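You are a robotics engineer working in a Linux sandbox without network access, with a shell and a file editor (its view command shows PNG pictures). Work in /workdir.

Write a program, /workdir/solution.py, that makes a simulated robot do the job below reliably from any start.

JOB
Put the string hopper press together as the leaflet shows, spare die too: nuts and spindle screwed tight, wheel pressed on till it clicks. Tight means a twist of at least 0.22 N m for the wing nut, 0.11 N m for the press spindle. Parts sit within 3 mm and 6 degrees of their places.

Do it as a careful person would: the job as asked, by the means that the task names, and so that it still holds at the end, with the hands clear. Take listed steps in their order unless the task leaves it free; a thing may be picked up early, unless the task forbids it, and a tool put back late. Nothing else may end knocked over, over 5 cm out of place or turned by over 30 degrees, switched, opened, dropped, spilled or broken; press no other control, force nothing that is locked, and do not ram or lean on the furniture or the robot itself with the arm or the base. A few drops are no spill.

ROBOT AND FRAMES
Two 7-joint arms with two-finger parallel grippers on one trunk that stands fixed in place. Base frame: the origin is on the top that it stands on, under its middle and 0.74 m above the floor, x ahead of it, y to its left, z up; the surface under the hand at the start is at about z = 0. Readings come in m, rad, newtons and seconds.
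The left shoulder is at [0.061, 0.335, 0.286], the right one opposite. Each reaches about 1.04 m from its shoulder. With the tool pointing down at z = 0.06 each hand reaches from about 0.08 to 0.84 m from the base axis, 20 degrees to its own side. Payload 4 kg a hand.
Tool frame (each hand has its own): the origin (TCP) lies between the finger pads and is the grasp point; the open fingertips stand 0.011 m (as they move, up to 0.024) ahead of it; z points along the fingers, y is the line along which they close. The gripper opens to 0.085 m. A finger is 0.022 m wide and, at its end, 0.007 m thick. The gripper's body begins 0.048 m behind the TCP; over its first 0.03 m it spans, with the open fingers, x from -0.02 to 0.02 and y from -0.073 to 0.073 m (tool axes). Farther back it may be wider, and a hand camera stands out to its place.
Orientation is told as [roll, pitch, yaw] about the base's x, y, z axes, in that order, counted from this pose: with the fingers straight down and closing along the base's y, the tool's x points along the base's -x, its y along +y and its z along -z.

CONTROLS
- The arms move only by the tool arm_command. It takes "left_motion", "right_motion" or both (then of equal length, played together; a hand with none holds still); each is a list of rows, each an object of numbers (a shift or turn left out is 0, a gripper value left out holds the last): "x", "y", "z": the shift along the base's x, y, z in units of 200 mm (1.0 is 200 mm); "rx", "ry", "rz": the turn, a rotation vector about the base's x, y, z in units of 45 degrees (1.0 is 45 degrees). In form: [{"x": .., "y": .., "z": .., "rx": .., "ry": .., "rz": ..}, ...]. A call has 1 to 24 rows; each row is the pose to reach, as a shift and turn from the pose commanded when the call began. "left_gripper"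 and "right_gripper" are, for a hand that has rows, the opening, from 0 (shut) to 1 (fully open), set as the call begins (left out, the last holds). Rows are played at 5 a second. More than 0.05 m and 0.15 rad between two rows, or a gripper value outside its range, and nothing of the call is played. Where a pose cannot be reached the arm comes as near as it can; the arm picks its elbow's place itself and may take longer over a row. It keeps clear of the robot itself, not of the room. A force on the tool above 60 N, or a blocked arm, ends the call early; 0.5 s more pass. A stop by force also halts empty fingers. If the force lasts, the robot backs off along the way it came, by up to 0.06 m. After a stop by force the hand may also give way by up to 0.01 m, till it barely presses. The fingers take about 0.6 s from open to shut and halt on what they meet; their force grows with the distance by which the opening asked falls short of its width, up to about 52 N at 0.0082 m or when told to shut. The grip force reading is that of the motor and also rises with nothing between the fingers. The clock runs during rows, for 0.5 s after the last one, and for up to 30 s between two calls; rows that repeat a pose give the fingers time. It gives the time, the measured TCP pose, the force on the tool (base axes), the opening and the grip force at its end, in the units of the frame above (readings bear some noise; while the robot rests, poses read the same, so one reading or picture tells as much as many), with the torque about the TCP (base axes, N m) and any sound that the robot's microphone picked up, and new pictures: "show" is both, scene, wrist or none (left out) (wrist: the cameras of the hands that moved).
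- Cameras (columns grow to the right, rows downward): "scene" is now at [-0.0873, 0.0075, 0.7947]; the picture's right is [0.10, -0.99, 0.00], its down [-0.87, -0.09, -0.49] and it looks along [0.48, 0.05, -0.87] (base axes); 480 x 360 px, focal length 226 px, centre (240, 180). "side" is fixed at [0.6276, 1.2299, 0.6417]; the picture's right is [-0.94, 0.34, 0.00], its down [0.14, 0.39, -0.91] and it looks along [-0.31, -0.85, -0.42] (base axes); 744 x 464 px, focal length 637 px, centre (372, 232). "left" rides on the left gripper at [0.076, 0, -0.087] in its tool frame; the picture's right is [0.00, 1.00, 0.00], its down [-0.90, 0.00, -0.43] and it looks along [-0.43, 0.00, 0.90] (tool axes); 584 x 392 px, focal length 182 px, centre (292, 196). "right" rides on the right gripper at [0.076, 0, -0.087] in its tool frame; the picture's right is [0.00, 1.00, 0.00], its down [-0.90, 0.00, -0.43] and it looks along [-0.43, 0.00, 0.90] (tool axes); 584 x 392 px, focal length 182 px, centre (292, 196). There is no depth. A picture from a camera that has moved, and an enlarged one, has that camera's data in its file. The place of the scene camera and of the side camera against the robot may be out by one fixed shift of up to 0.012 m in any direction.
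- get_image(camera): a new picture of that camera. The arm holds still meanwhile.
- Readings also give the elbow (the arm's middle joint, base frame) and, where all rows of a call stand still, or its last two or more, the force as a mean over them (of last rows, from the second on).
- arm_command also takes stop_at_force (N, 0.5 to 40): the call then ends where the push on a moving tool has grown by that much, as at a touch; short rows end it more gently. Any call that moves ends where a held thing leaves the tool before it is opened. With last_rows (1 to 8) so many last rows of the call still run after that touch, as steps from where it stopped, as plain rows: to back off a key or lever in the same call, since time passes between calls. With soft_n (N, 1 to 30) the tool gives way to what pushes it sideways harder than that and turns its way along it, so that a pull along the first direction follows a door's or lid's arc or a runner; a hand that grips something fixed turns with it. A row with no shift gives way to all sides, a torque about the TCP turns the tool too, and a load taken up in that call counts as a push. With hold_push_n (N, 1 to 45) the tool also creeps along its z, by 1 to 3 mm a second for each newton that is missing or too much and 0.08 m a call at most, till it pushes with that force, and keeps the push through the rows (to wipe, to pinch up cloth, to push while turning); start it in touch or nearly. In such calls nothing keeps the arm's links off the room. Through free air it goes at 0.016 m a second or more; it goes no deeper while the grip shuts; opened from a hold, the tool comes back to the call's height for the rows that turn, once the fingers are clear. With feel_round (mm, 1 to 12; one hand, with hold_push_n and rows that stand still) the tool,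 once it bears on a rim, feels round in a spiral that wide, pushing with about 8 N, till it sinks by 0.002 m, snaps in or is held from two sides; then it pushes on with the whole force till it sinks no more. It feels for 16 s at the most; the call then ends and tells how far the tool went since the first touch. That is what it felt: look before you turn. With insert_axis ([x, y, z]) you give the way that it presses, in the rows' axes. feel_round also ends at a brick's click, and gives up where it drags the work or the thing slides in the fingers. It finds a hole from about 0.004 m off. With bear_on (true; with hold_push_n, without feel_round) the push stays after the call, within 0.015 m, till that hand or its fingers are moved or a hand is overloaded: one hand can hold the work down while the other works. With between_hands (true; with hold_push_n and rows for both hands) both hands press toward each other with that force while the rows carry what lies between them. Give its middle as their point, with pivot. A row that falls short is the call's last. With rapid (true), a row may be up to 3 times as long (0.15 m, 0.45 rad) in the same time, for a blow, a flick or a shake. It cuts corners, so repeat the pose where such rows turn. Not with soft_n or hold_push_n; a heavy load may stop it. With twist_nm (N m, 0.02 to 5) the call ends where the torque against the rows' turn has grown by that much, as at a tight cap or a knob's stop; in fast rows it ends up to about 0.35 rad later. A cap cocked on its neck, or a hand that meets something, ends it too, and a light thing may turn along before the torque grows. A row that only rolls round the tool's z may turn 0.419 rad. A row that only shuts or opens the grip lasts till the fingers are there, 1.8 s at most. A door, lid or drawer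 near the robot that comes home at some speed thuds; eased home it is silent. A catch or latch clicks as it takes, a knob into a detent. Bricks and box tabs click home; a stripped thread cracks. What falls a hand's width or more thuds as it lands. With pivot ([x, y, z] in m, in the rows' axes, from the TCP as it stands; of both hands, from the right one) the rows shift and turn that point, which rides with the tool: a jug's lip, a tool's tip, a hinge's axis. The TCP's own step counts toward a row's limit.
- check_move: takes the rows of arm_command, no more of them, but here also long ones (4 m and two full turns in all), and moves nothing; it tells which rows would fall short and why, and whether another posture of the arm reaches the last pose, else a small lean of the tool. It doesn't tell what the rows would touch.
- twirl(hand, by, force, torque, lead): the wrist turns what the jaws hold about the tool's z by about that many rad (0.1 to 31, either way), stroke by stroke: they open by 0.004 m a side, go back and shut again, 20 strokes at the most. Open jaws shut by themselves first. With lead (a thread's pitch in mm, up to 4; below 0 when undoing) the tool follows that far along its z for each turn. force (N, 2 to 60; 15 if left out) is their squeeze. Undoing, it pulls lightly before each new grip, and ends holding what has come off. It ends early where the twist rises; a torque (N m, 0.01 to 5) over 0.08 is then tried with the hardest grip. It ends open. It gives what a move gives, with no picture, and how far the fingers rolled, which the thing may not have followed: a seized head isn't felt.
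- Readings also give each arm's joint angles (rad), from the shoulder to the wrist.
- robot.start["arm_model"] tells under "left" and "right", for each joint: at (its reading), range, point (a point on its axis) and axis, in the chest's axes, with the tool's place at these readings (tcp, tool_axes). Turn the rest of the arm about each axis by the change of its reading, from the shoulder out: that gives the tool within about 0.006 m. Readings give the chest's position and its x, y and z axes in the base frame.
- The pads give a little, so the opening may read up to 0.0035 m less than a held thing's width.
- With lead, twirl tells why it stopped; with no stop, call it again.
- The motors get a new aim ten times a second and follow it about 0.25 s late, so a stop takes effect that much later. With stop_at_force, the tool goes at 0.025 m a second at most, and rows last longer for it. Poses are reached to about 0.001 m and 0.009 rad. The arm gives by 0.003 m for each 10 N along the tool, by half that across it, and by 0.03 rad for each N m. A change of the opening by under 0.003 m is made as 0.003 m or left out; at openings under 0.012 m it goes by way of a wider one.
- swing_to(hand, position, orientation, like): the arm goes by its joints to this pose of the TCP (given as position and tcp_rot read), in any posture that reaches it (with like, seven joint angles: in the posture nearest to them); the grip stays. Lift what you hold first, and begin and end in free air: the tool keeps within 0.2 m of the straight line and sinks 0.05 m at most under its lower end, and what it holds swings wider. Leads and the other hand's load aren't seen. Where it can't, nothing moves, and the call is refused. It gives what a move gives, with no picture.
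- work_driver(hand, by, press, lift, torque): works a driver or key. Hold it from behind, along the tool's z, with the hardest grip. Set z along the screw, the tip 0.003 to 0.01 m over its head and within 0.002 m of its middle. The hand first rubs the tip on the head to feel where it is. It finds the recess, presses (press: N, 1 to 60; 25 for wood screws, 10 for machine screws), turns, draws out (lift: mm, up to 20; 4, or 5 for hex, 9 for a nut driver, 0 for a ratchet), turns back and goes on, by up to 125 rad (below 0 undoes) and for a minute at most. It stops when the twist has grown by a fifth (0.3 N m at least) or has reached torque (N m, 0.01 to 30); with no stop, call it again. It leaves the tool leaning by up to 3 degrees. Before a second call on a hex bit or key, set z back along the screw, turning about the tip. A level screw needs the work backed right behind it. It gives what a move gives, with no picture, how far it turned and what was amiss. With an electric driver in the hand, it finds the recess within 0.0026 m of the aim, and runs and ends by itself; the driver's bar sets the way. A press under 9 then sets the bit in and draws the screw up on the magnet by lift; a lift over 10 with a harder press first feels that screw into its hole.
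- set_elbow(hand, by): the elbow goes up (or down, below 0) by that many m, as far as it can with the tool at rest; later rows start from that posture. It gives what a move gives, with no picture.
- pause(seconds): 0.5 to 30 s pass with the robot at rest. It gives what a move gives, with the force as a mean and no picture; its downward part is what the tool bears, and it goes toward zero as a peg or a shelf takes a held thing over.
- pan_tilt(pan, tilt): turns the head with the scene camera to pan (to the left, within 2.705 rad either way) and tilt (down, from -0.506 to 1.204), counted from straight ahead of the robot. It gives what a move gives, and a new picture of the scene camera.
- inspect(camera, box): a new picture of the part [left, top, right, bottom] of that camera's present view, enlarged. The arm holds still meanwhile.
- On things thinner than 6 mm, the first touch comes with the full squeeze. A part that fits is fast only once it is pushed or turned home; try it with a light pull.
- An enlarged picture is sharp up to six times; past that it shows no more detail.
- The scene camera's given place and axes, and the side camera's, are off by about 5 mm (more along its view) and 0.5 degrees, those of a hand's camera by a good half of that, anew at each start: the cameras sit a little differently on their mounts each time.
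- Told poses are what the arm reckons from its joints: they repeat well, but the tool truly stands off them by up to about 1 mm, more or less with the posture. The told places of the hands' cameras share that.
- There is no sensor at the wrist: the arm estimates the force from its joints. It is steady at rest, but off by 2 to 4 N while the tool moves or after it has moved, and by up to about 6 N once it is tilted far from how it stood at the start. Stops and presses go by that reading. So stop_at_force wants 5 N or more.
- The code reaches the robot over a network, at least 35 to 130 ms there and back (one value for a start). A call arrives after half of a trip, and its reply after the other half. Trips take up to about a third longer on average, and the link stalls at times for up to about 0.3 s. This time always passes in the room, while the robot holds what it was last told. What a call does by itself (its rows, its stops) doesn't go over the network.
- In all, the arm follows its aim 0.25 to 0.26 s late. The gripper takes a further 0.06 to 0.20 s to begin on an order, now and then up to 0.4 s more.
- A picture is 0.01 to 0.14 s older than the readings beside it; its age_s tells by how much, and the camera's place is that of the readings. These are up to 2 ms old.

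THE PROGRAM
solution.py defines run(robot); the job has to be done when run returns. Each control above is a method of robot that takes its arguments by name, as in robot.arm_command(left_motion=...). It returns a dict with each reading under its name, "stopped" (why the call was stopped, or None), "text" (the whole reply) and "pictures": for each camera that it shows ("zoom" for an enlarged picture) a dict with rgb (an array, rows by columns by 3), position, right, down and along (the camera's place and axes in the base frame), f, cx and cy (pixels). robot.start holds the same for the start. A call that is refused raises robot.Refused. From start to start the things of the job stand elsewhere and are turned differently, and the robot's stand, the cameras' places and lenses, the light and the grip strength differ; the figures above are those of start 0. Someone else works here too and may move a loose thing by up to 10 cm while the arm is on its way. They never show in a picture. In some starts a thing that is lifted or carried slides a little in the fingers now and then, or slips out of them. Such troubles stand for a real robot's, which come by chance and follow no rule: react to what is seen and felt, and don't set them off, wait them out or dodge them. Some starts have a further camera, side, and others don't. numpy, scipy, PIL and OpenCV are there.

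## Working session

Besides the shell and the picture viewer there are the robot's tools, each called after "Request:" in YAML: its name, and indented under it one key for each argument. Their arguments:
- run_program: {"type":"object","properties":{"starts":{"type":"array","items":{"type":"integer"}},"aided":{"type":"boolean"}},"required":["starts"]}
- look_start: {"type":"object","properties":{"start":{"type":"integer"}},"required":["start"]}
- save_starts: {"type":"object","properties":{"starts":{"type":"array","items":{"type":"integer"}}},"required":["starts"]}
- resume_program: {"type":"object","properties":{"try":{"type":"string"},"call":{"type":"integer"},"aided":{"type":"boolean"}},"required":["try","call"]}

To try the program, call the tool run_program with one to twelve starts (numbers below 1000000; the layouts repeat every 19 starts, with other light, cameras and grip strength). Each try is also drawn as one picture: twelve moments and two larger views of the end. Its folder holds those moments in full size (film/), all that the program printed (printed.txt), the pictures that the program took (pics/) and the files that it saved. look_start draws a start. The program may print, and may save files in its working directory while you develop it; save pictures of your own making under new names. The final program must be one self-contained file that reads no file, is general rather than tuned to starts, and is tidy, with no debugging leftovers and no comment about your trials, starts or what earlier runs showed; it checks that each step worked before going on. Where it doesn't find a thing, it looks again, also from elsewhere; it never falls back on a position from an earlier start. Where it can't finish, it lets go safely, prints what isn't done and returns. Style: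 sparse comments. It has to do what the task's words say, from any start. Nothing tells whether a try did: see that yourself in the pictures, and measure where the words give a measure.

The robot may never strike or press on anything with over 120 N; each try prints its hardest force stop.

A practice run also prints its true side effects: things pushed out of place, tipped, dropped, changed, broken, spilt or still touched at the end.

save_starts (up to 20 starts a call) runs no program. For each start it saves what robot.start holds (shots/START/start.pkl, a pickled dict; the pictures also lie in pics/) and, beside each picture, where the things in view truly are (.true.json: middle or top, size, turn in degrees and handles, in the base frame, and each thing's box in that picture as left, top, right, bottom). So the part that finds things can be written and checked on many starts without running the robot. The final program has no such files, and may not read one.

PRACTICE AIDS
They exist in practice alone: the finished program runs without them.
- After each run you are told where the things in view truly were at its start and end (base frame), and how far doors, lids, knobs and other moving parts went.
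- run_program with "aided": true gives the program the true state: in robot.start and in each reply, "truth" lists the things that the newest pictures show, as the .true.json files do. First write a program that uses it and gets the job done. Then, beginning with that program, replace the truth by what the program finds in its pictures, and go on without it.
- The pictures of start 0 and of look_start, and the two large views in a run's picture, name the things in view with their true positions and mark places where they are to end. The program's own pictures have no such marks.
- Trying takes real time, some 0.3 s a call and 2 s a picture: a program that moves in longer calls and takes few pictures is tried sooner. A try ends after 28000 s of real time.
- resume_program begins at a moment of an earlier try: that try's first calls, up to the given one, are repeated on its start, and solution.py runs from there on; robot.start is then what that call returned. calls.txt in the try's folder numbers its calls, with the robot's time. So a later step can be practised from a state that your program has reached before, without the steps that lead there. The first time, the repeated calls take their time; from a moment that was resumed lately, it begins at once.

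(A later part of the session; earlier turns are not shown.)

```bash
cd /workdir; cat dev/src/30_motion.py dev/src/40_vision.py
```

```text
# ------------------------------------------------------------------ motion

COARSE_HAND = np.concatenate([chain((0, 0, -0.01), (0, 0, -0.01), 0.055), chain((0, -0.03, -0.07), (0, 0.03, -0.07), 0.05),
                              chain((0.05, 0, -0.13), (0.05, 0, -0.13), 0.06), chain((0, 0, -0.13), (0, 0, -0.31), 0.05)])


def gap_to(things, balls, reach=0.04):
    """The least gap, up to reach, between each set of balls and the things, the table or the robot's body."""
    x, y, z, radius = np.ascontiguousarray(np.moveaxis(balls, -1, 0))
    gaps, pad = z - radius, radius + reach
    near = x - pad < BODY[:, 0].max() + BODY[:, 3].max()
    if near.any():
        gaps[near] = np.minimum(gaps[near], (cdist(balls[near][:, :3], BODY[:, :3]) - BODY[:, 3]).min(1) - radius[near])
    for thing in things:
        lo, hi = thing.bounds
        near = (z - pad < hi[2]) & (y + pad > lo[1]) & (y - pad < hi[1]) & (x + pad > lo[0]) & (x - pad < hi[0])
        if near.any():
            gaps[near] = np.minimum(gaps[near], thing.distance(balls[near][:, :3]) - radius[near])
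    return np.minimum(gaps.min(-1), reach)


def rows_for(shift, rot, n):
    steps = np.linspace(0, 1, n + 1)[1:, None] * np.r_[shift / 0.2, rot / (45 * DEG)]
    return [dict(zip(("x", "y", "z", "rx", "ry", "rz"), map(float, s))) for s in steps]


class Arm:
    """One arm: its readings, its moves and the search for clear postures and routes."""

    def __init__(self, cell, name):
        self.cell, self.name = cell, name
        self.links = Linkage(cell.robot.start, name)
        self.side = np.sign(self.links.shoulder[1])
        self.lens = cell.robot.start["pictures"][name]
        self.camera_error = np.eye(4)
        self.held = self.grip = self.rested = None
        self.rng = np.random.default_rng(0)

    @property
    def other(self):
        return next(a for a in self.cell.arms if a is not self)

    def reading(self, key):
        return self.cell.readings[f"{self.name}_{key}"]

    @property
    def tool(self):
        return frame(self.reading("position"), Rotation.from_euler("xyz", self.reading("tcp_rot")).as_matrix() @ DOWN)

    @property
    def joints(self):
        return np.array(self.reading("joint angles"))

    @property
    def opening(self):
        return self.reading("opening")

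    @property
    def force(self):
        return np.array(self.reading("force"))

    @property
    def balls(self):
        """The hand and what it holds, in the tool frame."""
        hand = hand_balls(self.opening)
        return np.r_[hand, carry_balls(self.grip, self.held.shape.balls)] if self.held else hand

    def body(self, q):
        T, limbs = self.links.balls(q)
        return T, np.concatenate([limbs, carry_balls(T, COARSE_HAND)], 1)

    def robot_in_sight(self):
        """Balls of the robot that may hide things from this arm's camera."""
        hand = hand_balls(self.opening)
        fingers = carry_balls(self.tool, hand[(hand[:, 0] < 0.03) & (hand[:, 2] > -0.1)])
        return np.concatenate([fingers, BODY, self.other.body(self.other.joints[None])[1][0]])

    def arm_gap(self, q, things, shy=True):
        """Clearance of the limbs from the things and the own hand, and if shy of the whole arm from the other one."""
        _, balls = self.body(q)
        gaps = [gap_to(things, balls[:, 3:16], 0.05) - 0.01, ball_gap(balls[:, 16:20], balls[:, :8])]
        if shy:
            gaps.append(ball_gap(balls, self.other.body(self.other.joints[None])[1][0][4:]) - 0.015)
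        return np.min(gaps, 0)

    def travel_gap(self, q):
        things = self.cell.obstacles()
        return np.minimum(gap_to(things, carry_balls(self.links.forward(q)[0], self.balls)), self.arm_gap(q, things))

    def rate(self, strokes, start=None, sweep=0.0):
        """The cost of the best rough posture for each stroke of tool poses, and all postures' costs and angles."""
        count, length = strokes.shape[:2]
        q = self.links.postures(strokes.reshape(-1, 4, 4)).reshape(count, length, -1, 7)
        slack = self.links.slack(q).min(1)
        fine = (slack > JOINT_MARGIN) & (np.abs(np.diff(q, axis=1)).max((1, 3), initial=0) < 0.9)
        fine &= np.abs(q[:, 0, :, 6]) < self.links.hi[6] - JOINT_MARGIN - sweep
        cost = (3 * np.maximum(0.35 - slack, 0) + 3 * np.maximum(0.4 - np.abs(q[..., 5]).min(1), 0)
                + 1.5 * np.maximum(np.abs(q[..., 1]).max(1) - 0.9, 0))
        if start is not None:
            change = np.abs(q[:, 0] - start)
            cost += 0.4 * change.max(-1) + 0.05 * change.sum(-1)
        cost = np.where(fine, cost, np.inf)
        return cost.min(1), cost, q[:, 0]

    def posture(self, stroke, start=None, sweep=0.0):
        """Joint angles at the stroke's first pose from which all of it is clear, or None."""
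        _, cost, q = self.rate(stroke[None], self.joints if start is None else start, sweep)
        order = np.argsort(cost[0])[:24]
        order = order[np.isfinite(cost[0, order])]
        if not len(order):
            return None
        things, fine, q = self.cell.obstacles(), np.ones(len(order), bool), q[0, order]
        for i, T in enumerate(stroke):
            q, miss = self.links.follow(q, T)
            fine &= (miss < 1e-3) & (self.links.slack(q) > 0.04) & (self.arm_gap(q, things, shy=False) > 0.012)
            first = q if i == 0 else first
        return first[fine.argmax()] if fine.any() else None

    def route(self, goal):
        """Postures that lead to goal by straight lines in joint space."""
        ends = np.array([self.joints, goal])
        margins = np.minimum(0.025, self.travel_gap(ends) - 0.004)

        def clear(a, b):
            q = np.linspace(a, b, int(np.abs(b - a).max() / 0.04) + 2)
            need = (margins + 0.04 * np.abs(q[:, None] - ends).max(-1)).min(1)
            return (self.travel_gap(q) > np.minimum(need, 0.025)).all()

        if clear(*ends):
            return [goal]
        T = self.links.forward(ends)[0]
        nodes = np.concatenate([self.links.follow(ends, shifted(T, lift * Z))[0] for lift in (0.03, 0.07, 0.14, 0.24)])
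        for stray in (0.15, 0.3, 0.5, 0.9):
            share = self.rng.uniform(0, 1, (120, 1))
            q = ends[0] * (1 - share) + ends[1] * share + self.rng.normal(0, stray, (120, 7))
            via = self.links.forward(q)[0]
            via[:, :3, 3] = T[0, :3, 3] * (1 - share) + T[1, :3, 3] * share + stray * self.rng.uniform((-0.4, -0.4, 0), (0.4, 0.4, 0.7), (120, 3))
            nodes = np.r_[nodes, self.links.follow(q, via, 3)[0]]
            nodes = nodes[(self.links.slack(nodes) > 0.05) & (self.travel_gap(nodes) > 0.025)]
            stops = np.r_[ends, nodes]
            height = self.links.forward(stops)[0][:, 2, 3] * (4 if self.held else 0)
            cost, checked = np.abs(stops[:, None] - stops).max(-1) + np.abs(height[:, None] - height) + 0.3, set()
            for _ in range(80):
                total, before = dijkstra(cost, indices=1, return_predecessors=True)
                if not np.isfinite(total[0]):
                    break
                path = [0]
                while path[-1] != 1:
                    path.append(before[path[-1]])
                for a, b in zip(path, path[1:]):
                    if (a, b) not in checked and not clear(stops[a], stops[b]):
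                        cost[a, b] = cost[b, a] = 0
                        break
                    checked.add((a, b))
                else:
                    return list(stops[path[1:]])
        raise Setback(f"no clear way for the {self.name} arm")

    def swing(self, goal, pose=None):
        """Go to the posture goal through free air; pose is the exact tool pose there."""
        todo = self.route(goal)
        while todo:
            start, q = self.joints, todo[0]
            T = self.links.forward(np.linspace(start, q, 12))[0]
            path, step = T[:, :3, 3], np.abs(q - start).max()
            stray = norm(path - np.linspace(path[0], path[-1], 12)).max()
            end = T[-1] if len(todo) > 1 or pose is None else pose
            if step < 0.3 or (stray < 0.12 and path[:, 2].min() > min(path[0, 2], path[-1, 2]) - 0.03):
                try:
                    self.check(self.call(
                        "swing_to", hand=self.name, position=end[:3, 3].tolist(), like=q.tolist(),
                        orientation=Rotation.from_matrix(end[:3, :3] @ DOWN).as_euler("xyz").tolist()))
                    todo.pop(0)
                    continue
                except self.cell.robot.Refused as refusal:
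                    if step < 0.3:
                        raise Setback(f"swing refused: {refusal}") from None
            todo.insert(0, (start + q) / 2)

    def call(self, control, **arguments):
        reply = self.cell.call(control, **arguments)
        if self.held:
            self.held.pose = self.tool @ self.grip
            if "left the tool" in (reply["stopped"] or ""):
                self.lose()
        return reply

    def lose(self):
        part, self.held = self.held, None
        raise Astray(part, "slipped out of the fingers")

    def check(self, reply):
        if reply["stopped"]:
            raise Setback(reply["stopped"])

    def command(self, rows, opening=None, **options):
        if opening is not None:
            options[f"{self.name}_gripper"] = float(np.clip(opening / FULL_OPENING, 0, 1))
        return self.call("arm_command", **{f"{self.name}_motion": rows}, **options)

    def step(self, shift, rot=np.zeros(3), speed=0.12, **options):
        """A straight move by shift and rot; the last reply."""
        n = int(np.ceil(max(norm(shift) / (0.2 * speed), norm(rot) / 0.12, 1)))
        calls = -(-n // 24)
        for _ in range(calls):
            reply = self.command(rows_for(shift / calls, rot / calls, -(-n // calls)), **options)
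            if reply["stopped"]:
                break
        return reply

    def move(self, goal, **options):
        T = self.tool
        return self.step(goal[:3, 3] - T[:3, 3], rotvec(goal[:3, :3] @ T[:3, :3].T), **options)

    def settle(self, goal):
        for slack in (1, 1.5, 2):
            T = self.tool
            if norm(goal[:3, 3] - T[:3, 3]) < 0.6 * slack * MM and norm(rotvec(goal[:3, :3] @ T[:3, :3].T)) < 0.35 * slack * DEG:
                break
            self.check(self.move(goal))

    def jaws(self, opening):
        self.command([{}], opening)

    def look(self, points, margin=0.008):
        """An enlarged picture of the points, or None where they are out of sight."""
        eye = self.tool @ frame(CAMERA_AT, CAMERA_AXES)
        local = carry(inverse(eye), points)
        local = local[local[:, 2] > 0.03]
        size = np.array([self.lens["cx"], self.lens["cy"]]) * 2
        uv = size / 2 + self.lens["f"] * local[:, :2] / local[:, 2:]
        inside = ((uv > 0) & (uv < size)).all(1)
        if not inside.any():
            return None
        pad = self.lens["f"] * margin / np.median(local[inside, 2]) + 2
        lo, hi = uv[inside].min(0) - pad, uv[inside].max(0) + pad
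        half = np.clip(((hi - lo) / size).max(), 0.168, 1) * size / 2
        middle = np.clip((lo + hi) / 2, half, size - half)
        box = np.round(np.r_[middle - half, middle + half]).astype(int).tolist()
        return View(self.cell.call("inspect", camera=self.name, box=box)["pictures"]["zoom"], self)

# ------------------------------------------------------------------ vision

HUES = {"red": (-15, 10, 0.45), "copper": (8, 30, 0.42), "wood": (20, 44, 0.3), "brass": (31, 75, 0.38), "blue": (190, 230, 0.3)}


class View:
    """A picture from a hand's camera."""

    def __init__(self, picture, arm):
        self.arm, self.rgb = arm, np.ascontiguousarray(picture["rgb"])
        self.f, self.centre = picture["f"], np.array([picture["cx"], picture["cy"]]) - 0.5
        axes = np.array([picture["right"], picture["down"], picture["along"]]).T
        self.told = frame(picture["position"], turn(rotvec(axes)))
        self.robot = arm.robot_in_sight()

    @property
    def pose(self):
        return self.told @ self.arm.camera_error

    @cached_property
    def image(self):
        return cv2.GaussianBlur(self.rgb.astype(np.float32), (0, 0), 0.7)

    def project(self, points):
        local = carry(inverse(self.pose), points)
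        return self.centre + self.f * local[..., :2] / np.maximum(local[..., 2:], 1e-3), local

    def contains(self, uv, border=3):
        return ((uv > border) & (uv < np.array(self.rgb.shape[1::-1]) - 1 - border)).all(-1)

    def sees(self, points, things=()):
        eye = self.pose[:3, 3]
        seen = self.contains(self.project(points)[0])
        rays, offsets = unit(points - eye), self.robot[:, :3] - eye
        ahead = rays @ offsets.T
        covered = (offsets ** 2).sum(1) - ahead ** 2 < (self.robot[:, 3] + 1.2 * MM) ** 2
        seen &= ~(covered & (ahead > 0) & (ahead < norm(points - eye)[:, None] + 3 * MM)).any(1)
        for thing in things:
            if seen.any():
                seen[seen] = ~thing.blocks(points[seen], eye)
        return seen

    def outline(self, thing, others=(), spacing=4.0):
        """The thing's visible edges: points, their pixels, the pixels' normals and the normal shift per metre."""
        eye = self.pose[:3, 3]
        step = max(spacing * norm(thing.middle - eye) / self.f, 0.8 * MM)
        points, tangents = thing.shape.edges(carry(inverse(thing.pose), eye), step)
        points, tangents = carry(thing.pose, points), tangents @ thing.pose[:3, :3].T
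        seen = self.sees(points, [thing, *others]) & (norm(np.cross(unit(points - eye), tangents)) > 0.25)
        points, tangents = points[seen], tangents[seen]
        uv, local = self.project(points)
        ways = unit(self.project(points + 1e-4 * tangents)[0] - uv)
        normals = np.c_[-ways[:, 1], ways[:, 0]]
        slopes = np.c_[normals, -(normals * local[:, :2]).sum(1) / local[:, 2]] * self.f / local[:, 2:]
        return points, uv, normals, slopes @ self.pose[:3, :3].T

    def crossings(self, uv, normals, half):
        """Strength (0 to 1) and offset of the edges that cross each normal within half pixels."""
        across, aside = np.arange(-half - 2, half + 3), np.arange(-2, 3)
        at = (uv[:, None, None] + across[:, None, None] * normals[:, None, None]
              + aside[:, None] * (normals[:, ::-1] * [1, -1])[:, None, None]).astype(np.float32)
        colours = cv2.remap(self.image, at.reshape(len(uv), -1, 2), None, cv2.INTER_LINEAR, borderMode=cv2.BORDER_REPLICATE)
        colours = colours.reshape(len(uv), len(across), len(aside), 3)
        steps = colours[:, 2:] - colours[:, :-2]
        slope = norm(steps.mean(2))
        ragged = norm(steps.std(2))[:, 1:-1]
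        before, peak, after = slope[:, :-2], slope[:, 1:-1], slope[:, 2:]
        floor = self.grain + 0.03 * colours[:, 2:-2].mean((2, 3)) + 1.5 * ragged
        strength = np.where((peak > before) & (peak >= after), peak ** 2 / (peak ** 2 + floor ** 2), 0)
        return strength, across[2:-2] + 0.5 * (after - before) / np.maximum(2 * peak - before - after, 1e-6) * (strength > 0)

    @cached_property
    def grain(self):
        return 2.0 + 2.5 * np.median(norm(self.image[::4, 2::4] - self.image[::4, :-2:4]))

    def onto(self, uv, height):
        """Where the pixels' rays meet the level plane at that height."""
        rays = np.c_[(uv - self.centre) / self.f, np.ones(len(uv))] @ self.pose[:3, :3].T
        return self.pose[:3, 3] + rays * (height - self.pose[2, 3]) / np.minimum(rays[:, 2:], -1e-3)

    def brush(self, width):
        """A square of pixels that is about so wide on the table."""
        distance = norm(self.onto(np.array([self.rgb.shape[1::-1]]) / 2, 0.02)[0] - self.pose[:3, 3])
        return np.ones((2 * int(np.clip(width * self.f / distance / 2, 1, 15)) + 1,) * 2, np.uint8)

    @cached_property
    def gradient(self):
        """Edge strength (0 to 1) and the direction across the edge at each pixel."""
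        gx, gy = (cv2.Sobel(self.image, cv2.CV_32F, i, 1 - i) / 4 for i in (1, 0))
        a, b = (cv2.GaussianBlur(g.sum(2), (0, 0), 1) for g in (gx * gx - gy * gy, 2 * gx * gy))
        power = np.hypot(a, b)
        return power / (power + (self.grain + 0.04 * self.image.mean(2)) ** 2), np.arctan2(b, a) / 2

    @cached_property
    def edge_maps(self):
        """Edge strength in each of twelve directions, widened a little."""
        strength, angle = self.gradient
        maps = [cv2.dilate(strength * np.cos(angle - k * np.pi / 12) ** 16, self.brush(3 * MM)) for k in range(12)]
        return np.pad(np.array(maps, np.float32)[:, 1:-1, 1:-1], ((0, 0), (1, 1), (1, 1)))

    @cached_property
    def colours(self):
        hue, saturation, _ = cv2.split(cv2.cvtColor(self.image / 255, cv2.COLOR_RGB2HSV))
        return {name: ((hue - lo) % 360 < hi - lo) & (saturation > least) for name, (lo, hi, least) in HUES.items()}

    def silhouette(self, points):
        mask = np.zeros(self.rgb.shape[:2], np.uint8)
        uv, local = self.project(points)
        if (local[:, 2] > 0.01).any():
            cv2.fillConvexPoly(mask, cv2.convexHull(np.round(uv[local[:, 2] > 0.01]).astype(np.int32)), 1)
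        return mask

    def unexplained(self, things):
        """Pixels of edges that belong neither to the things nor to the robot."""
        known = np.zeros(self.rgb.shape[:2], np.uint8)
        for thing in things:
            if thing.shape in (MAT, FIXTURES, STAND):
                u, v = np.round(self.outline(thing, spacing=3)[1]).astype(int).T
                known[v, u] = 1
            else:
                known |= self.silhouette(thing.points)
        strange = (self.gradient[0] > 0.55) & (cv2.dilate(known, self.brush(10 * MM)) == 0)
        strange[strange] = self.sees(self.onto(np.argwhere(strange)[:, ::-1], -0.04))
        return strange


@dataclass
class Fit:
    thing: Thing
    score: float = 0.0
    count: int = 0
    information: np.ndarray = None


def spread(shift, tilt, axes=np.eye(3), lever=np.zeros(3)):
    """How far a pose may be off, in mm and degrees along the given axes; lever leads from the pivot to its middle."""
    freedom = np.kron(np.eye(2), axes) * np.r_[np.broadcast_to(shift, 3) * MM, np.broadcast_to(tilt, 3) * DEG]
    freedom[:3, 3:] = np.cross(freedom[3:, 3:].T, lever).T
    return freedom


def fit(thing, views, freedom, others=(), reach=5 * MM, rounds=3):
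    """Move the thing, within freedom, so that its edges fall on those in the views."""
    rng = np.random.default_rng(0)
    about, u, result = thing.middle, np.zeros(6), Fit(thing)
    for stage in range(rounds):
        now = Thing(thing.shape, twisted(thing.pose, freedom @ u, about))
        outlines = [(v, *o) for v in views for o in [v.outline(now, others)] if len(o[0]) > 3]
        if not outlines:
            return Fit(now)
        slopes = np.concatenate([o[4] for o in outlines])
        scale = norm(slopes)
        half = int(np.clip(np.median(scale) * reach, 4, 70))
        strength, offset = map(np.concatenate, zip(*(v.crossings(uv, n, half) for v, _, uv, n, _ in outlines)))
        rates = np.c_[slopes, np.cross(np.concatenate([o[1] for o in outlines]) - now.middle, slopes)]
        J, fine = rates @ freedom, np.maximum(0.7, 0.15 * MM * scale)[:, None]
        width, starts = max(half / 7, 0.8), np.zeros((1, 6))
        if stage == 0:
            blurred = np.minimum(ndimage.gaussian_filter1d(strength, width, axis=1) * width * 2.5, 1)
            blurred = np.pad(blurred, ((0, 0), (1, 1)), constant_values=blurred.mean())
            tries = np.r_[starts, rng.uniform(-2, 2, (1200, 6)) * rng.uniform(0.3, 1, (1200, 1))]
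            some = np.arange(0, len(J), 1 + len(J) // 300)
            cells = np.clip(np.round(tries @ J[some].T).astype(int) + half + 1, 0, 2 * half + 2)
            starts = np.r_[starts, tries[np.argsort(-blurred[some, cells].mean(1))[:7]]]
        keep = np.argsort(-strength, axis=1)[:, :8]
        strength, offset = np.take_along_axis(strength, keep, 1), np.take_along_axis(offset, keep, 1)
        best = -np.inf
        for du in starts:
            for sigma in np.geomspace(1.2 * width, 0.5, 10):
                sigma = np.maximum(sigma, fine)
                weights = strength * np.exp(-0.5 * ((offset - (J @ du)[:, None]) / sigma) ** 2)
                total = weights.sum(1) + 1e-12
                trust = total / (total + 0.25) / (2 * sigma[:, 0]) ** 2
                du = np.linalg.solve(J.T @ (trust[:, None] * J) + np.eye(6),
                                     J.T @ (trust * (weights * offset).sum(1) / total) - u)
            score = (strength * np.exp(-0.5 * ((offset - (J @ du)[:, None]) / (1.3 * fine)) ** 2)).max(1).mean()
            merit = score - 0.002 * ((u + du) ** 2).sum()
            if merit > best:
                best, chosen = merit, (du, score, rates.T @ (trust[:, None] * rates))
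        u, reach = u + chosen[0], min(reach, 1.2 * MM)
        result = Fit(Thing(thing.shape, twisted(thing.pose, freedom @ u, about)), chosen[1], len(J), chosen[2])
    return result


def calibrate(arm, stand, views):
    """Set where the arm's camera truly sits, from views of the stand with the hand turned; the stand's pose."""
    for reach, freedom in ((9 * MM, spread(4, 0.7)), (3 * MM, spread(1, 0.3))):
        fits = [fit(stand, [v], freedom, reach=reach) for v in views]
        seen = [(v.told, inverse(v.pose) @ f.thing.pose, f) for v, f in zip(views, fits) if f.score > 0.25]
        if len(seen) < 2:
            raise Setback("the stand was not seen well enough to calibrate a camera")
        slop = spread(0.25, 0.04) ** 2
        weights = [np.linalg.inv(np.linalg.cholesky(np.linalg.inv(f.information + np.eye(6)) + slop)) for *_, f in seen]

        def unpack(x):
            return frame(x[:3], turn(x[3:6])), twisted(stand.pose, np.r_[x[6:8], 0, 0, 0, x[8]], stand.middle)

        def misses(x):
            error, pose = unpack(x)
            rows = [x[:3] / (5 * MM), x[3:6] / (0.5 * DEG)]
            for (told, relative, _), weight in zip(seen, weights):
                T = told @ error @ relative
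                rows.append(weight @ np.r_[carry(T, STAND.middle) - carry(pose, STAND.middle), rotvec(T[:3, :3] @ pose[:3, :3].T)])
            return np.concatenate(rows)

        solution = least_squares(misses, np.zeros(9), x_scale=1e-3, loss="soft_l1", f_scale=2)
        arm.camera_error, pose = unpack(solution.x)
        stand = Thing(STAND, pose)
    return stand
```

```bash
cd /workdir; cat dev/src/45_search.py dev/src/50_grips.py
```

```text
# ---------------------------------------------------------- finding things

FOUND, SURE = 0.24, 0.5
ROLLERS = (SHORT_SPACER, LONG_SPACER, BARREL, PISTON, SPINDLE, NUT)


def find_plate(shape, colour, views, height, keep=lambda points: points):
    """The rectangular thing whose top, at that height, is the largest patch of its colour."""
    cell, corner = 4 * MM, np.array([-0.1, -0.9])
    ground = np.zeros((250, 450), np.uint8)
    for view in views:
        points = keep(view.onto(np.argwhere(view.colours[colour])[::2, ::-1], height))
        cells = ((points[:, :2] - corner) / cell).astype(int)
        ground[tuple(cells[((cells >= 0) & (cells < ground.shape)).all(1)].T)] = 1
    ground = cv2.morphologyEx(cv2.morphologyEx(ground, cv2.MORPH_CLOSE, np.ones((3, 3))), cv2.MORPH_OPEN, np.ones((7, 7)))
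    patches, count = ndimage.label(ground)
    if not count:
        raise Setback(f"the {shape.name} was not seen")
    sizes = np.bincount(patches.ravel())
    sizes[0] = 0
    chosen = sizes > (0.1 if shape is MAT else 0.99) * sizes.max()
    middle, _, angle = cv2.minAreaRect(np.argwhere(chosen[patches]).astype(np.float32))
    at = np.r_[corner + (np.array(middle) + 0.5) * cell, MAT_TOP]
    guesses = [Thing(shape, frame(at, turn((angle + quarter) * DEG * Z))) for quarter in (0, 90, 180, 270)]
    guesses = [g for g in guesses if shape is not MAT or g.pose[0, 0] > 0.7]
    best = max((fit(g, views, spread((7, 7, 3), (0, 0, 2)), reach=0.02) for g in guesses), key=lambda f: f.score)
    if best.score < 0.2:
        raise Setback(f"the {shape.name} was not recognised")
    best.thing.pose[2, 3] = MAT_TOP
    return best.thing


def headroom(thing, supports):
    """How far the thing could sink before it lay on one of the supports or on the table."""
    supports = [t for t in supports if t.shape in (MAT, FIXTURES, STAND)]
    points = thing.points
    lowest = points[:, 2].min()
    points = points[points[:, 2] < lowest + 0.03]
    points = points[::1 + len(points) // 200]
    levels = np.arange(0.06, -0.0005, -0.001)
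    balls = np.concatenate([points + (levels - lowest)[:, None, None] * Z, np.zeros((len(levels), len(points), 1))], -1)
    touching = gap_to(supports, balls, 0.002) < -0.3 * MM
    return lowest - (levels[touching].max() + 0.001 if touching.any() else 0)


def attitudes(shape, any_way):
    """Orientations in which the shape is likely to lie, or all."""
    def round_about(tilt, rolls):
        arc = np.pi if (shape.order == 2 and tilt == 0) or (shape.reversible and tilt == 90) else 2 * np.pi
        n = max(1, int(arc * shape.radius * max(abs(np.sin(tilt * DEG)), shape.order == 2) / 0.006))
        return [turn(arc * i / n * Z) @ turn(tilt * DEG * X) @ turn(roll * DEG * Z) for i in range(n) for roll in rolls]

    rolls = {NUT: range(0, 180, 30), WHEEL: (0, 22)}.get(shape, (0,))
    if any_way:
        return [R for tilt in range(0, 91 if shape.reversible else 181, 15) for R in round_about(tilt, rolls)]
    if shape in ROLLERS:
        tilts = {BARREL: (0, 90, 180), SPINDLE: (90,)}.get(shape, (0, 90))
        return [R for tilt in tilts for R in round_about(tilt, (0,))]
    return [R for tilt in ((0,) if shape.order == 2 else (0, 18)) for R in round_about(tilt, rolls)]


def hunt(shape, spot, view, maps, supports, any_way):
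    """Rough poses near the spot where the shape's edges match the view's edge maps, with their scores."""
    reach, guesses = 0.8 * shape.radius + 0.012, []
    steps = np.arange(-reach, reach, 0.003)
    shifts = np.stack(np.meshgrid(steps, steps), -1).reshape(-1, 2).astype(np.float32)
    shifts = shifts[norm(shifts) < reach]
    _, rows, columns = maps.shape
    for R in attitudes(shape, any_way):
        thing = Thing.about(shape, spot, R)
        thing.pose[2, 3] += MAT_TOP - thing.points[:, 2].min()
        points, uv, normals, _ = view.outline(thing, spacing=6)
        if len(points) > 12:
            points, uv, normals = (a[::1 + len(points) // 80] for a in (points, uv, normals))
            ways = np.round(np.arctan2(normals[:, 1], normals[:, 0]) * 12 / np.pi).astype(np.int32) % 12
            slopes = (view.project(points + 0.01 * np.eye(3)[:2, None])[0] - uv).astype(np.float32) * 100
            u, v = (np.clip(shifts @ slopes[..., i] + (uv[:, i] + 0.5).astype(np.float32), 0, size - 1).astype(np.int32)
                    for i, size in enumerate((columns, rows)))
            scores = maps.take((ways * rows + v) * columns + u).mean(1)
            guesses.append((scores.max(), Thing(shape, shifted(thing.pose, np.r_[shifts[scores.argmax()], 0]))))
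    distinct = []
    for score, thing in sorted(guesses, key=lambda g: -g[0]):
        if len(distinct) < 4 and all(angle_between(thing.axis, t.axis) > 16 * DEG for _, t in distinct):
            ray = thing.middle - view.pose[:3, 3]
            thing.pose[:3, 3] -= ray / ray[2] * headroom(thing, supports)
            distinct.append((score, thing))
    return distinct


def refine(thing, views, others, shift=3.0, tilt=6.0):
    """Fit a part that lies loose; where it rests square on a level support, it is held to that."""
    twist, supports = 10.0 if thing.shape.order else 0.0, others
    others = [t for t in others if t.shape is not MAT]
    axes = thing.pose[:3, :3]
    freedom = spread((shift, shift, min(shift, 2.5)), 0)
    freedom[3:, 3:] = axes * np.array([tilt, tilt, twist / (5 if thing.shape.radius > 0.06 else 1)]) * DEG
    free = fit(thing, views, freedom, others, reach=(2 * shift + 2) * MM)
    axis = free.thing.axis
    standing = abs(axis[2]) > 0.7
    if not standing and not thing.shape.order:
        side = unit(np.cross(Z, axis))
        free.thing = Thing.about(thing.shape, free.thing.middle, np.c_[side, np.cross(axis, side), axis])
    square = np.sign(axis[2]) * Z if standing else unit(axis * [1, 1, 0])
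    if angle_between(axis, square) < 25 * DEG:
        level = Thing.about(thing.shape, free.thing.middle, swing_between(axis, square) @ free.thing.pose[:3, :3])
        sink = headroom(level, supports)
        level.pose[2, 3] -= sink
        freedom = spread((1, 1, 0.5), (0, 0, 2 * (not standing or thing.shape.order > 0)))
        freedom[3:, 3] = square * twist / 2 * DEG * (not standing)
        held = fit(level, views, freedom, others, reach=3 * MM, rounds=2)
        if abs(sink) < 8 * MM and held.score > free.score - (0.15 if angle_between(axis, square) < 4 * DEG else 0.05):
            return held
    return free


def colour_share(colour, points, views):
    masks = [(view, view.silhouette(points) > 0) for view in views]
    return sum(view.colours[colour][mask].sum() for view, mask in masks) / max(sum(mask.sum() for _, mask in masks), 1)


def has_its_colour(thing, views):
    shares = {colour: colour_share(colour, thing.points, views) for colour in ("red", "copper", "wood", "brass")}
    if thing.shape.colour in shares:
        return shares[thing.shape.colour] > 0.2
    return max(shares.values()) < 0.25 or shares["red"] > 0.25


def novelty(thing, views, strange, others):
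    """The share of the thing's outline that lies on edges nothing else accounts for."""
    hits = [strange[v][tuple(np.round(v.outline(thing, others)[1][:, ::-1]).astype(int).T)] for v in views]
    return np.concatenate(hits).mean()


def overlap(a, b):
    return norm(a.middle - b.middle) < a.shape.radius + b.shape.radius and (
        min(a.distance(b.points).min(), b.distance(a.points).min()) < -2 * MM
        or norm(a.middle - b.middle) < 0.01)


def find_parts(wanted, views, known, within, any_way=False):
    """Fits, best first, of the wanted shapes to what the views show beside the known things."""
    wanted, finds, tried = list(wanted), [], []
    strange = {v: v.unexplained(known) for v in views}
    while wanted and len(tried) < 40:
        clouds = {v: v.onto(np.argwhere(strange[v])[::3, ::-1], 0.02) for v in views}
        area = np.concatenate([3 * (norm(c - v.pose[:3, 3]) / v.f / MM) ** 2 for v, c in clouds.items()])
        points = np.concatenate(list(clouds.values()))
        keep = within(points) & np.all([norm(points - spot) > 0.022 for spot in tried], 0)
        points, area = points[keep], area[keep]
        near = cdist(points[::1 + len(points) // 400], points) < 0.025
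        if not len(points) or (near @ area).max() < 150:
            break
        spot = points[near[(near @ area).argmax()]].mean(0)
        tried.append(spot)
        close = sorted((v for v in views if v.sees(spot[None])[0]), key=lambda v: norm(v.project(spot)[0] / v.rgb.shape[1::-1] - 0.5))
        if not close:
            continue
        patch = spot + 0.02 * np.array([heading(a) for a in range(6)])
        maps = close[0].edge_maps * (0.5 + 0.5 * cv2.dilate(np.float32(strange[close[0]]), close[0].brush(7 * MM)))
        shapes = [s for s in dict.fromkeys(wanted) if s.colour not in HUES or colour_share(s.colour, patch, close) > 0.04]
        guesses = sorted((g for s in shapes for g in hunt(s, spot, close[0], maps, known, any_way)), key=lambda g: -g[0])
        guesses = [t for score, t in guesses if score > 0.35 and has_its_colour(t, close)]
        others = known + [f.thing for f in finds]
        fits = [refine(t, close, others) for t in guesses[:10]]
        fits = [f for f in fits if f.score > FOUND and f.count > 30 and abs(headroom(f.thing, known)) < 0.008 + 0.05 * any_way
                and has_its_colour(f.thing, close) and novelty(f.thing, close, strange, others) > 0.3
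                and not any(overlap(f.thing, t) for t in others if t.shape in KIT or t.shape is SOCKET)]
        if fits:
            best = max(fits, key=lambda f: (f.score - 0.12) * sum((strange[v] * v.silhouette(f.thing.points)).sum() for v in close))
            finds.append(best)
            tried.pop()
            strange = {v: strange[v] & v.unexplained([best.thing]) for v in views}
            if best.score > SURE:
                wanted.remove(best.thing.shape)
    return sorted(finds, key=lambda f: -f.score)


# ------------------------------------------------------------------- grips

STANDOFF = 0.06
LIFT = 0.06
HOVER = 0.012
OVER_POSTS = 0.215


@dataclass
class Grip:
    """The tool's pose in a part's frame before and after the fingers shut, and the part's width there."""
    pose: np.ndarray
    shut: np.ndarray
    width: float
    cost: float
    axial: bool


@dataclass
class Place:
    """A seat at offset on its host. The part is free rise above it, and may be let go from slack above it."""
    host: Thing
    offset: np.ndarray
    rise: float = 0.0
    slack: float = 0.0
    axial: bool = False
    sweep: float = 0.0
    attitudes: tuple = (np.eye(3),)

    @property
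    def pose(self):
        return self.host.pose @ self.offset

    def seats(self, shape, steps):
        """The poses in which the shape may end here."""
        n = 2 if shape in (BRACKET, BRIDGE) and self.host.shape is STAND else steps
        spins = np.array([spin(2 * np.pi * i / n) for i in range(n)])
        ways = [Thing.about(shape, np.zeros(3), R) for R in self.attitudes]
        return np.concatenate([self.pose @ spins @ shifted(t.pose, -t.points[:, 2].min() * Z) for t in ways])

    @property
    def on_stand(self):
        return self.host.shape not in (MAT, SOCKET)

    @property
    def top(self):
        """The height above the seat from which the way leads straight down."""
        return max(self.rise + HOVER, OVER_POSTS - self.pose[2, 3] if self.on_stand else LIFT)


@dataclass
class Plan:
    cost: float
    arm: Arm
    grip: Grip
    opening: float
    pick: np.ndarray
    posture: np.ndarray


def pinches(centre, width, depths, tilts=(0,), azimuth=0, leans=(0, 0), cost=0.0, axial=True):
    """Grips whose fingertips reach past centre by each depth; a positive tilt has the camera on top."""
    for tilt in tilts:
        axes = [turn(azimuth * DEG * Z) @ turn(lean * DEG * X) @ DOWN @ turn(tilt * DEG * Y) for lean in leans]
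        for rank, depth in enumerate(depths):
            poses = [frame(np.array(centre) * MM - (fingertip(width * MM) - depth * MM) * R[:, 2], R) for R in axes]
            yield Grip(*poses, width * MM, cost + 0.25 * rank + abs(tilt) * (0.006 if tilt > 0 else 0.014), axial and tilt == 0)


TILTS = range(-70, 91, 10)
DIE_GRIPS = [*pinches((0, 0, 15), 59, (7, 4), range(-30, 31, 15))]
GRIPS = {
    DISH: [g for side in (1, -1) for lean, cost in ((56, 0), (52, 0.3), (48, 0.7), (42, 1.4))
           for g in pinches((0, 44 * side, 14.2), 3, (5, 3), (0, -20, 20), leans=(-lean * side, -56 * side), cost=cost)],
    STAR_DIE: DIE_GRIPS,
    NOODLE_DIE: DIE_GRIPS,
    SHORT_SPACER: [*pinches((0, 0, 27), 22, (8, 4), TILTS), *pinches((0, 0, 20), 22, (8, 4), TILTS, cost=0.1)],
    LONG_SPACER: [*pinches((0, 0, 62), 22, (10, 5), TILTS), *pinches((0, 0, 45), 22, (8, 4), TILTS, cost=0.1)],
    BRACKET: [g for a in (45, -45, 38, -38, 52, -52) for g in pinches((0, 0, 6), 72, (8, 6), (0, 15), azimuth=a)],
    BARREL: [*pinches((0, 0, 46), 50.7, (12, 7), TILTS), *pinches((0, 0, 36), 50.7, (10, 6), TILTS, cost=0.1)],
    PISTON: [*pinches((0, 0, 43), 50.8, (9, 5.5), TILTS)],
    BRIDGE: [*pinches((0, 0, 8), 29.8, (9, 6), (0, 15, 30, -15))],
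    NUT: [*pinches((0, 0, 6), 17.8, (4.5,)),
          *pinches((0, 0, 16), 41.6, (5, 3.5, 2), range(-60, 76, 5), azimuth=90, cost=0.2, axial=False)],
    SPINDLE: [*pinches((0, 0, 44), 29.8, (8, 5), TILTS)],
    WHEEL: [g for a in (0, 22.5) for g in pinches((0, 0, 7), 56, (5.5, 3), range(-30, 31, 15), azimuth=a)]}


def backed(T, distance):
    return shifted(T, -distance * T[..., :3, 2])


def clearance(things, poses, opening):
    return gap_to(things, carry_balls(poses, wary_hand(opening)), 0.008)


def crowding(gap):
    return np.where(gap > 0, 60 * (0.008 - gap), np.inf)


def pick_strokes(part, grip, opening, others):
    """The ways to take the part with this grip: tool poses from standoff to lifted, and their costs."""
    T = part.pose @ part.shape.alike() @ grip.pose
    T = T[(T[:, 2, 2] < 0.05) & (np.abs(T[:, 2, 1]) < abs(grip.pose[2, 1]) + 0.45)]
    cost = 2 * np.abs(np.abs(T[:, 2, 1]) - abs(grip.pose[2, 1]))
    for way, gape in ((lambda T: [T], grip.width), (lambda T: [backed(T, d) for d in (0, 0.015, 0.035, STANDOFF)], opening),
                      (lambda T: [shifted(T, h * Z) for h in (0.02, 0.04, LIFT)], grip.width)):
        if len(T):
            cost = cost + crowding(clearance(others, np.array(way(T)), gape).min(0)) / 2
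            T, cost = T[np.isfinite(cost)], cost[np.isfinite(cost)]
    return np.stack([backed(T, STANDOFF), T, shifted(T, LIFT * Z)], 1), cost


def release_opening(width):
    return min(width + 0.009, FULL_OPENING)


def place_strokes(shape, pose, width, place, others):
    """The ways to set a part down with the tool at pose in its frame: top, end and retreat, and their costs."""
    seats = place.seats(shape, 24) @ pose
    seats = seats[seats[:, 2, 2] < 0.05]
    strokes, costs, top = [], [], place.top
    for early in np.unique([0, place.slack / 2, place.slack]):
        T, cost = shifted(seats, early * Z), np.full(len(seats), 0.6 * early / max(place.slack, MM))
        for way, gape in ((lambda T: [backed(T, d) for d in (0, 0.015, 0.035, STANDOFF)], release_opening(width)),
                          (lambda T: [shifted(T, h * Z) for h in np.arange(0, top - early + 0.012, 0.012)], width)):
            fine = np.isfinite(cost)
            if fine.any():
                cost[fine] += crowding(clearance(others, np.array(way(T[fine])), gape).min(0)) / 2
        fine = np.isfinite(cost)
        strokes.append(np.stack([shifted(seats, top * Z), T, backed(T, STANDOFF)], 1)[fine])
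        costs.append(cost[fine])
        seats = seats[~fine]
    return np.concatenate(strokes), np.concatenate(costs)


def best_stroke(arm, strokes, costs, start, sweep=0.0):
    """The cheapest stroke that the arm can follow: its cost, poses and first posture, or None."""
    if len(strokes):
        total = costs + arm.rate(strokes, start, sweep)[0]
        for i in np.argsort(total)[:6]:
            posture = arm.posture(strokes[i], start, sweep) if np.isfinite(total[i]) else None
            if posture is not None:
                return total[i], strokes[i], posture
    return None


def plan_move(arms, part, place, others):
    """The best arm and grip to take the part and set it in place without a change of grip, or None."""
    options = []
    for grip in GRIPS[part.shape]:
        if place.axial and not grip.axial:
            continue
        for spare in (0.018, 0.009):
            opening = min(grip.width + spare, FULL_OPENING)
            picks, pick_costs = pick_strokes(part, grip, opening, others)
            if len(picks):
                break
        else:
            continue
        puts, put_costs = place_strokes(part.shape, grip.shut, grip.width, place, others)
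        for arm in arms if len(puts) else ():
            cost = (grip.cost + 0.3 * (spare < 0.01) + (pick_costs + arm.rate(picks, arm.joints)[0]).min()
                    + (put_costs + arm.rate(puts, None, place.sweep)[0]).min())
            if np.isfinite(cost):
                options.append((cost, arm, grip, opening, picks, pick_costs, puts, put_costs))
    plans = []
    for _, arm, grip, opening, picks, pick_costs, puts, put_costs in sorted(options, key=lambda o: o[0])[:30]:
        pick = best_stroke(arm, picks, pick_costs, arm.joints)
        put = pick and best_stroke(arm, puts, put_costs, pick[2], place.sweep)
        if put:
            plans.append(Plan(grip.cost + pick[0] + put[0], arm, grip, opening, pick[1][1], pick[2]))
            if len(plans) == 5:
                break
    return min(plans, key=lambda p: p.cost, default=None)
```

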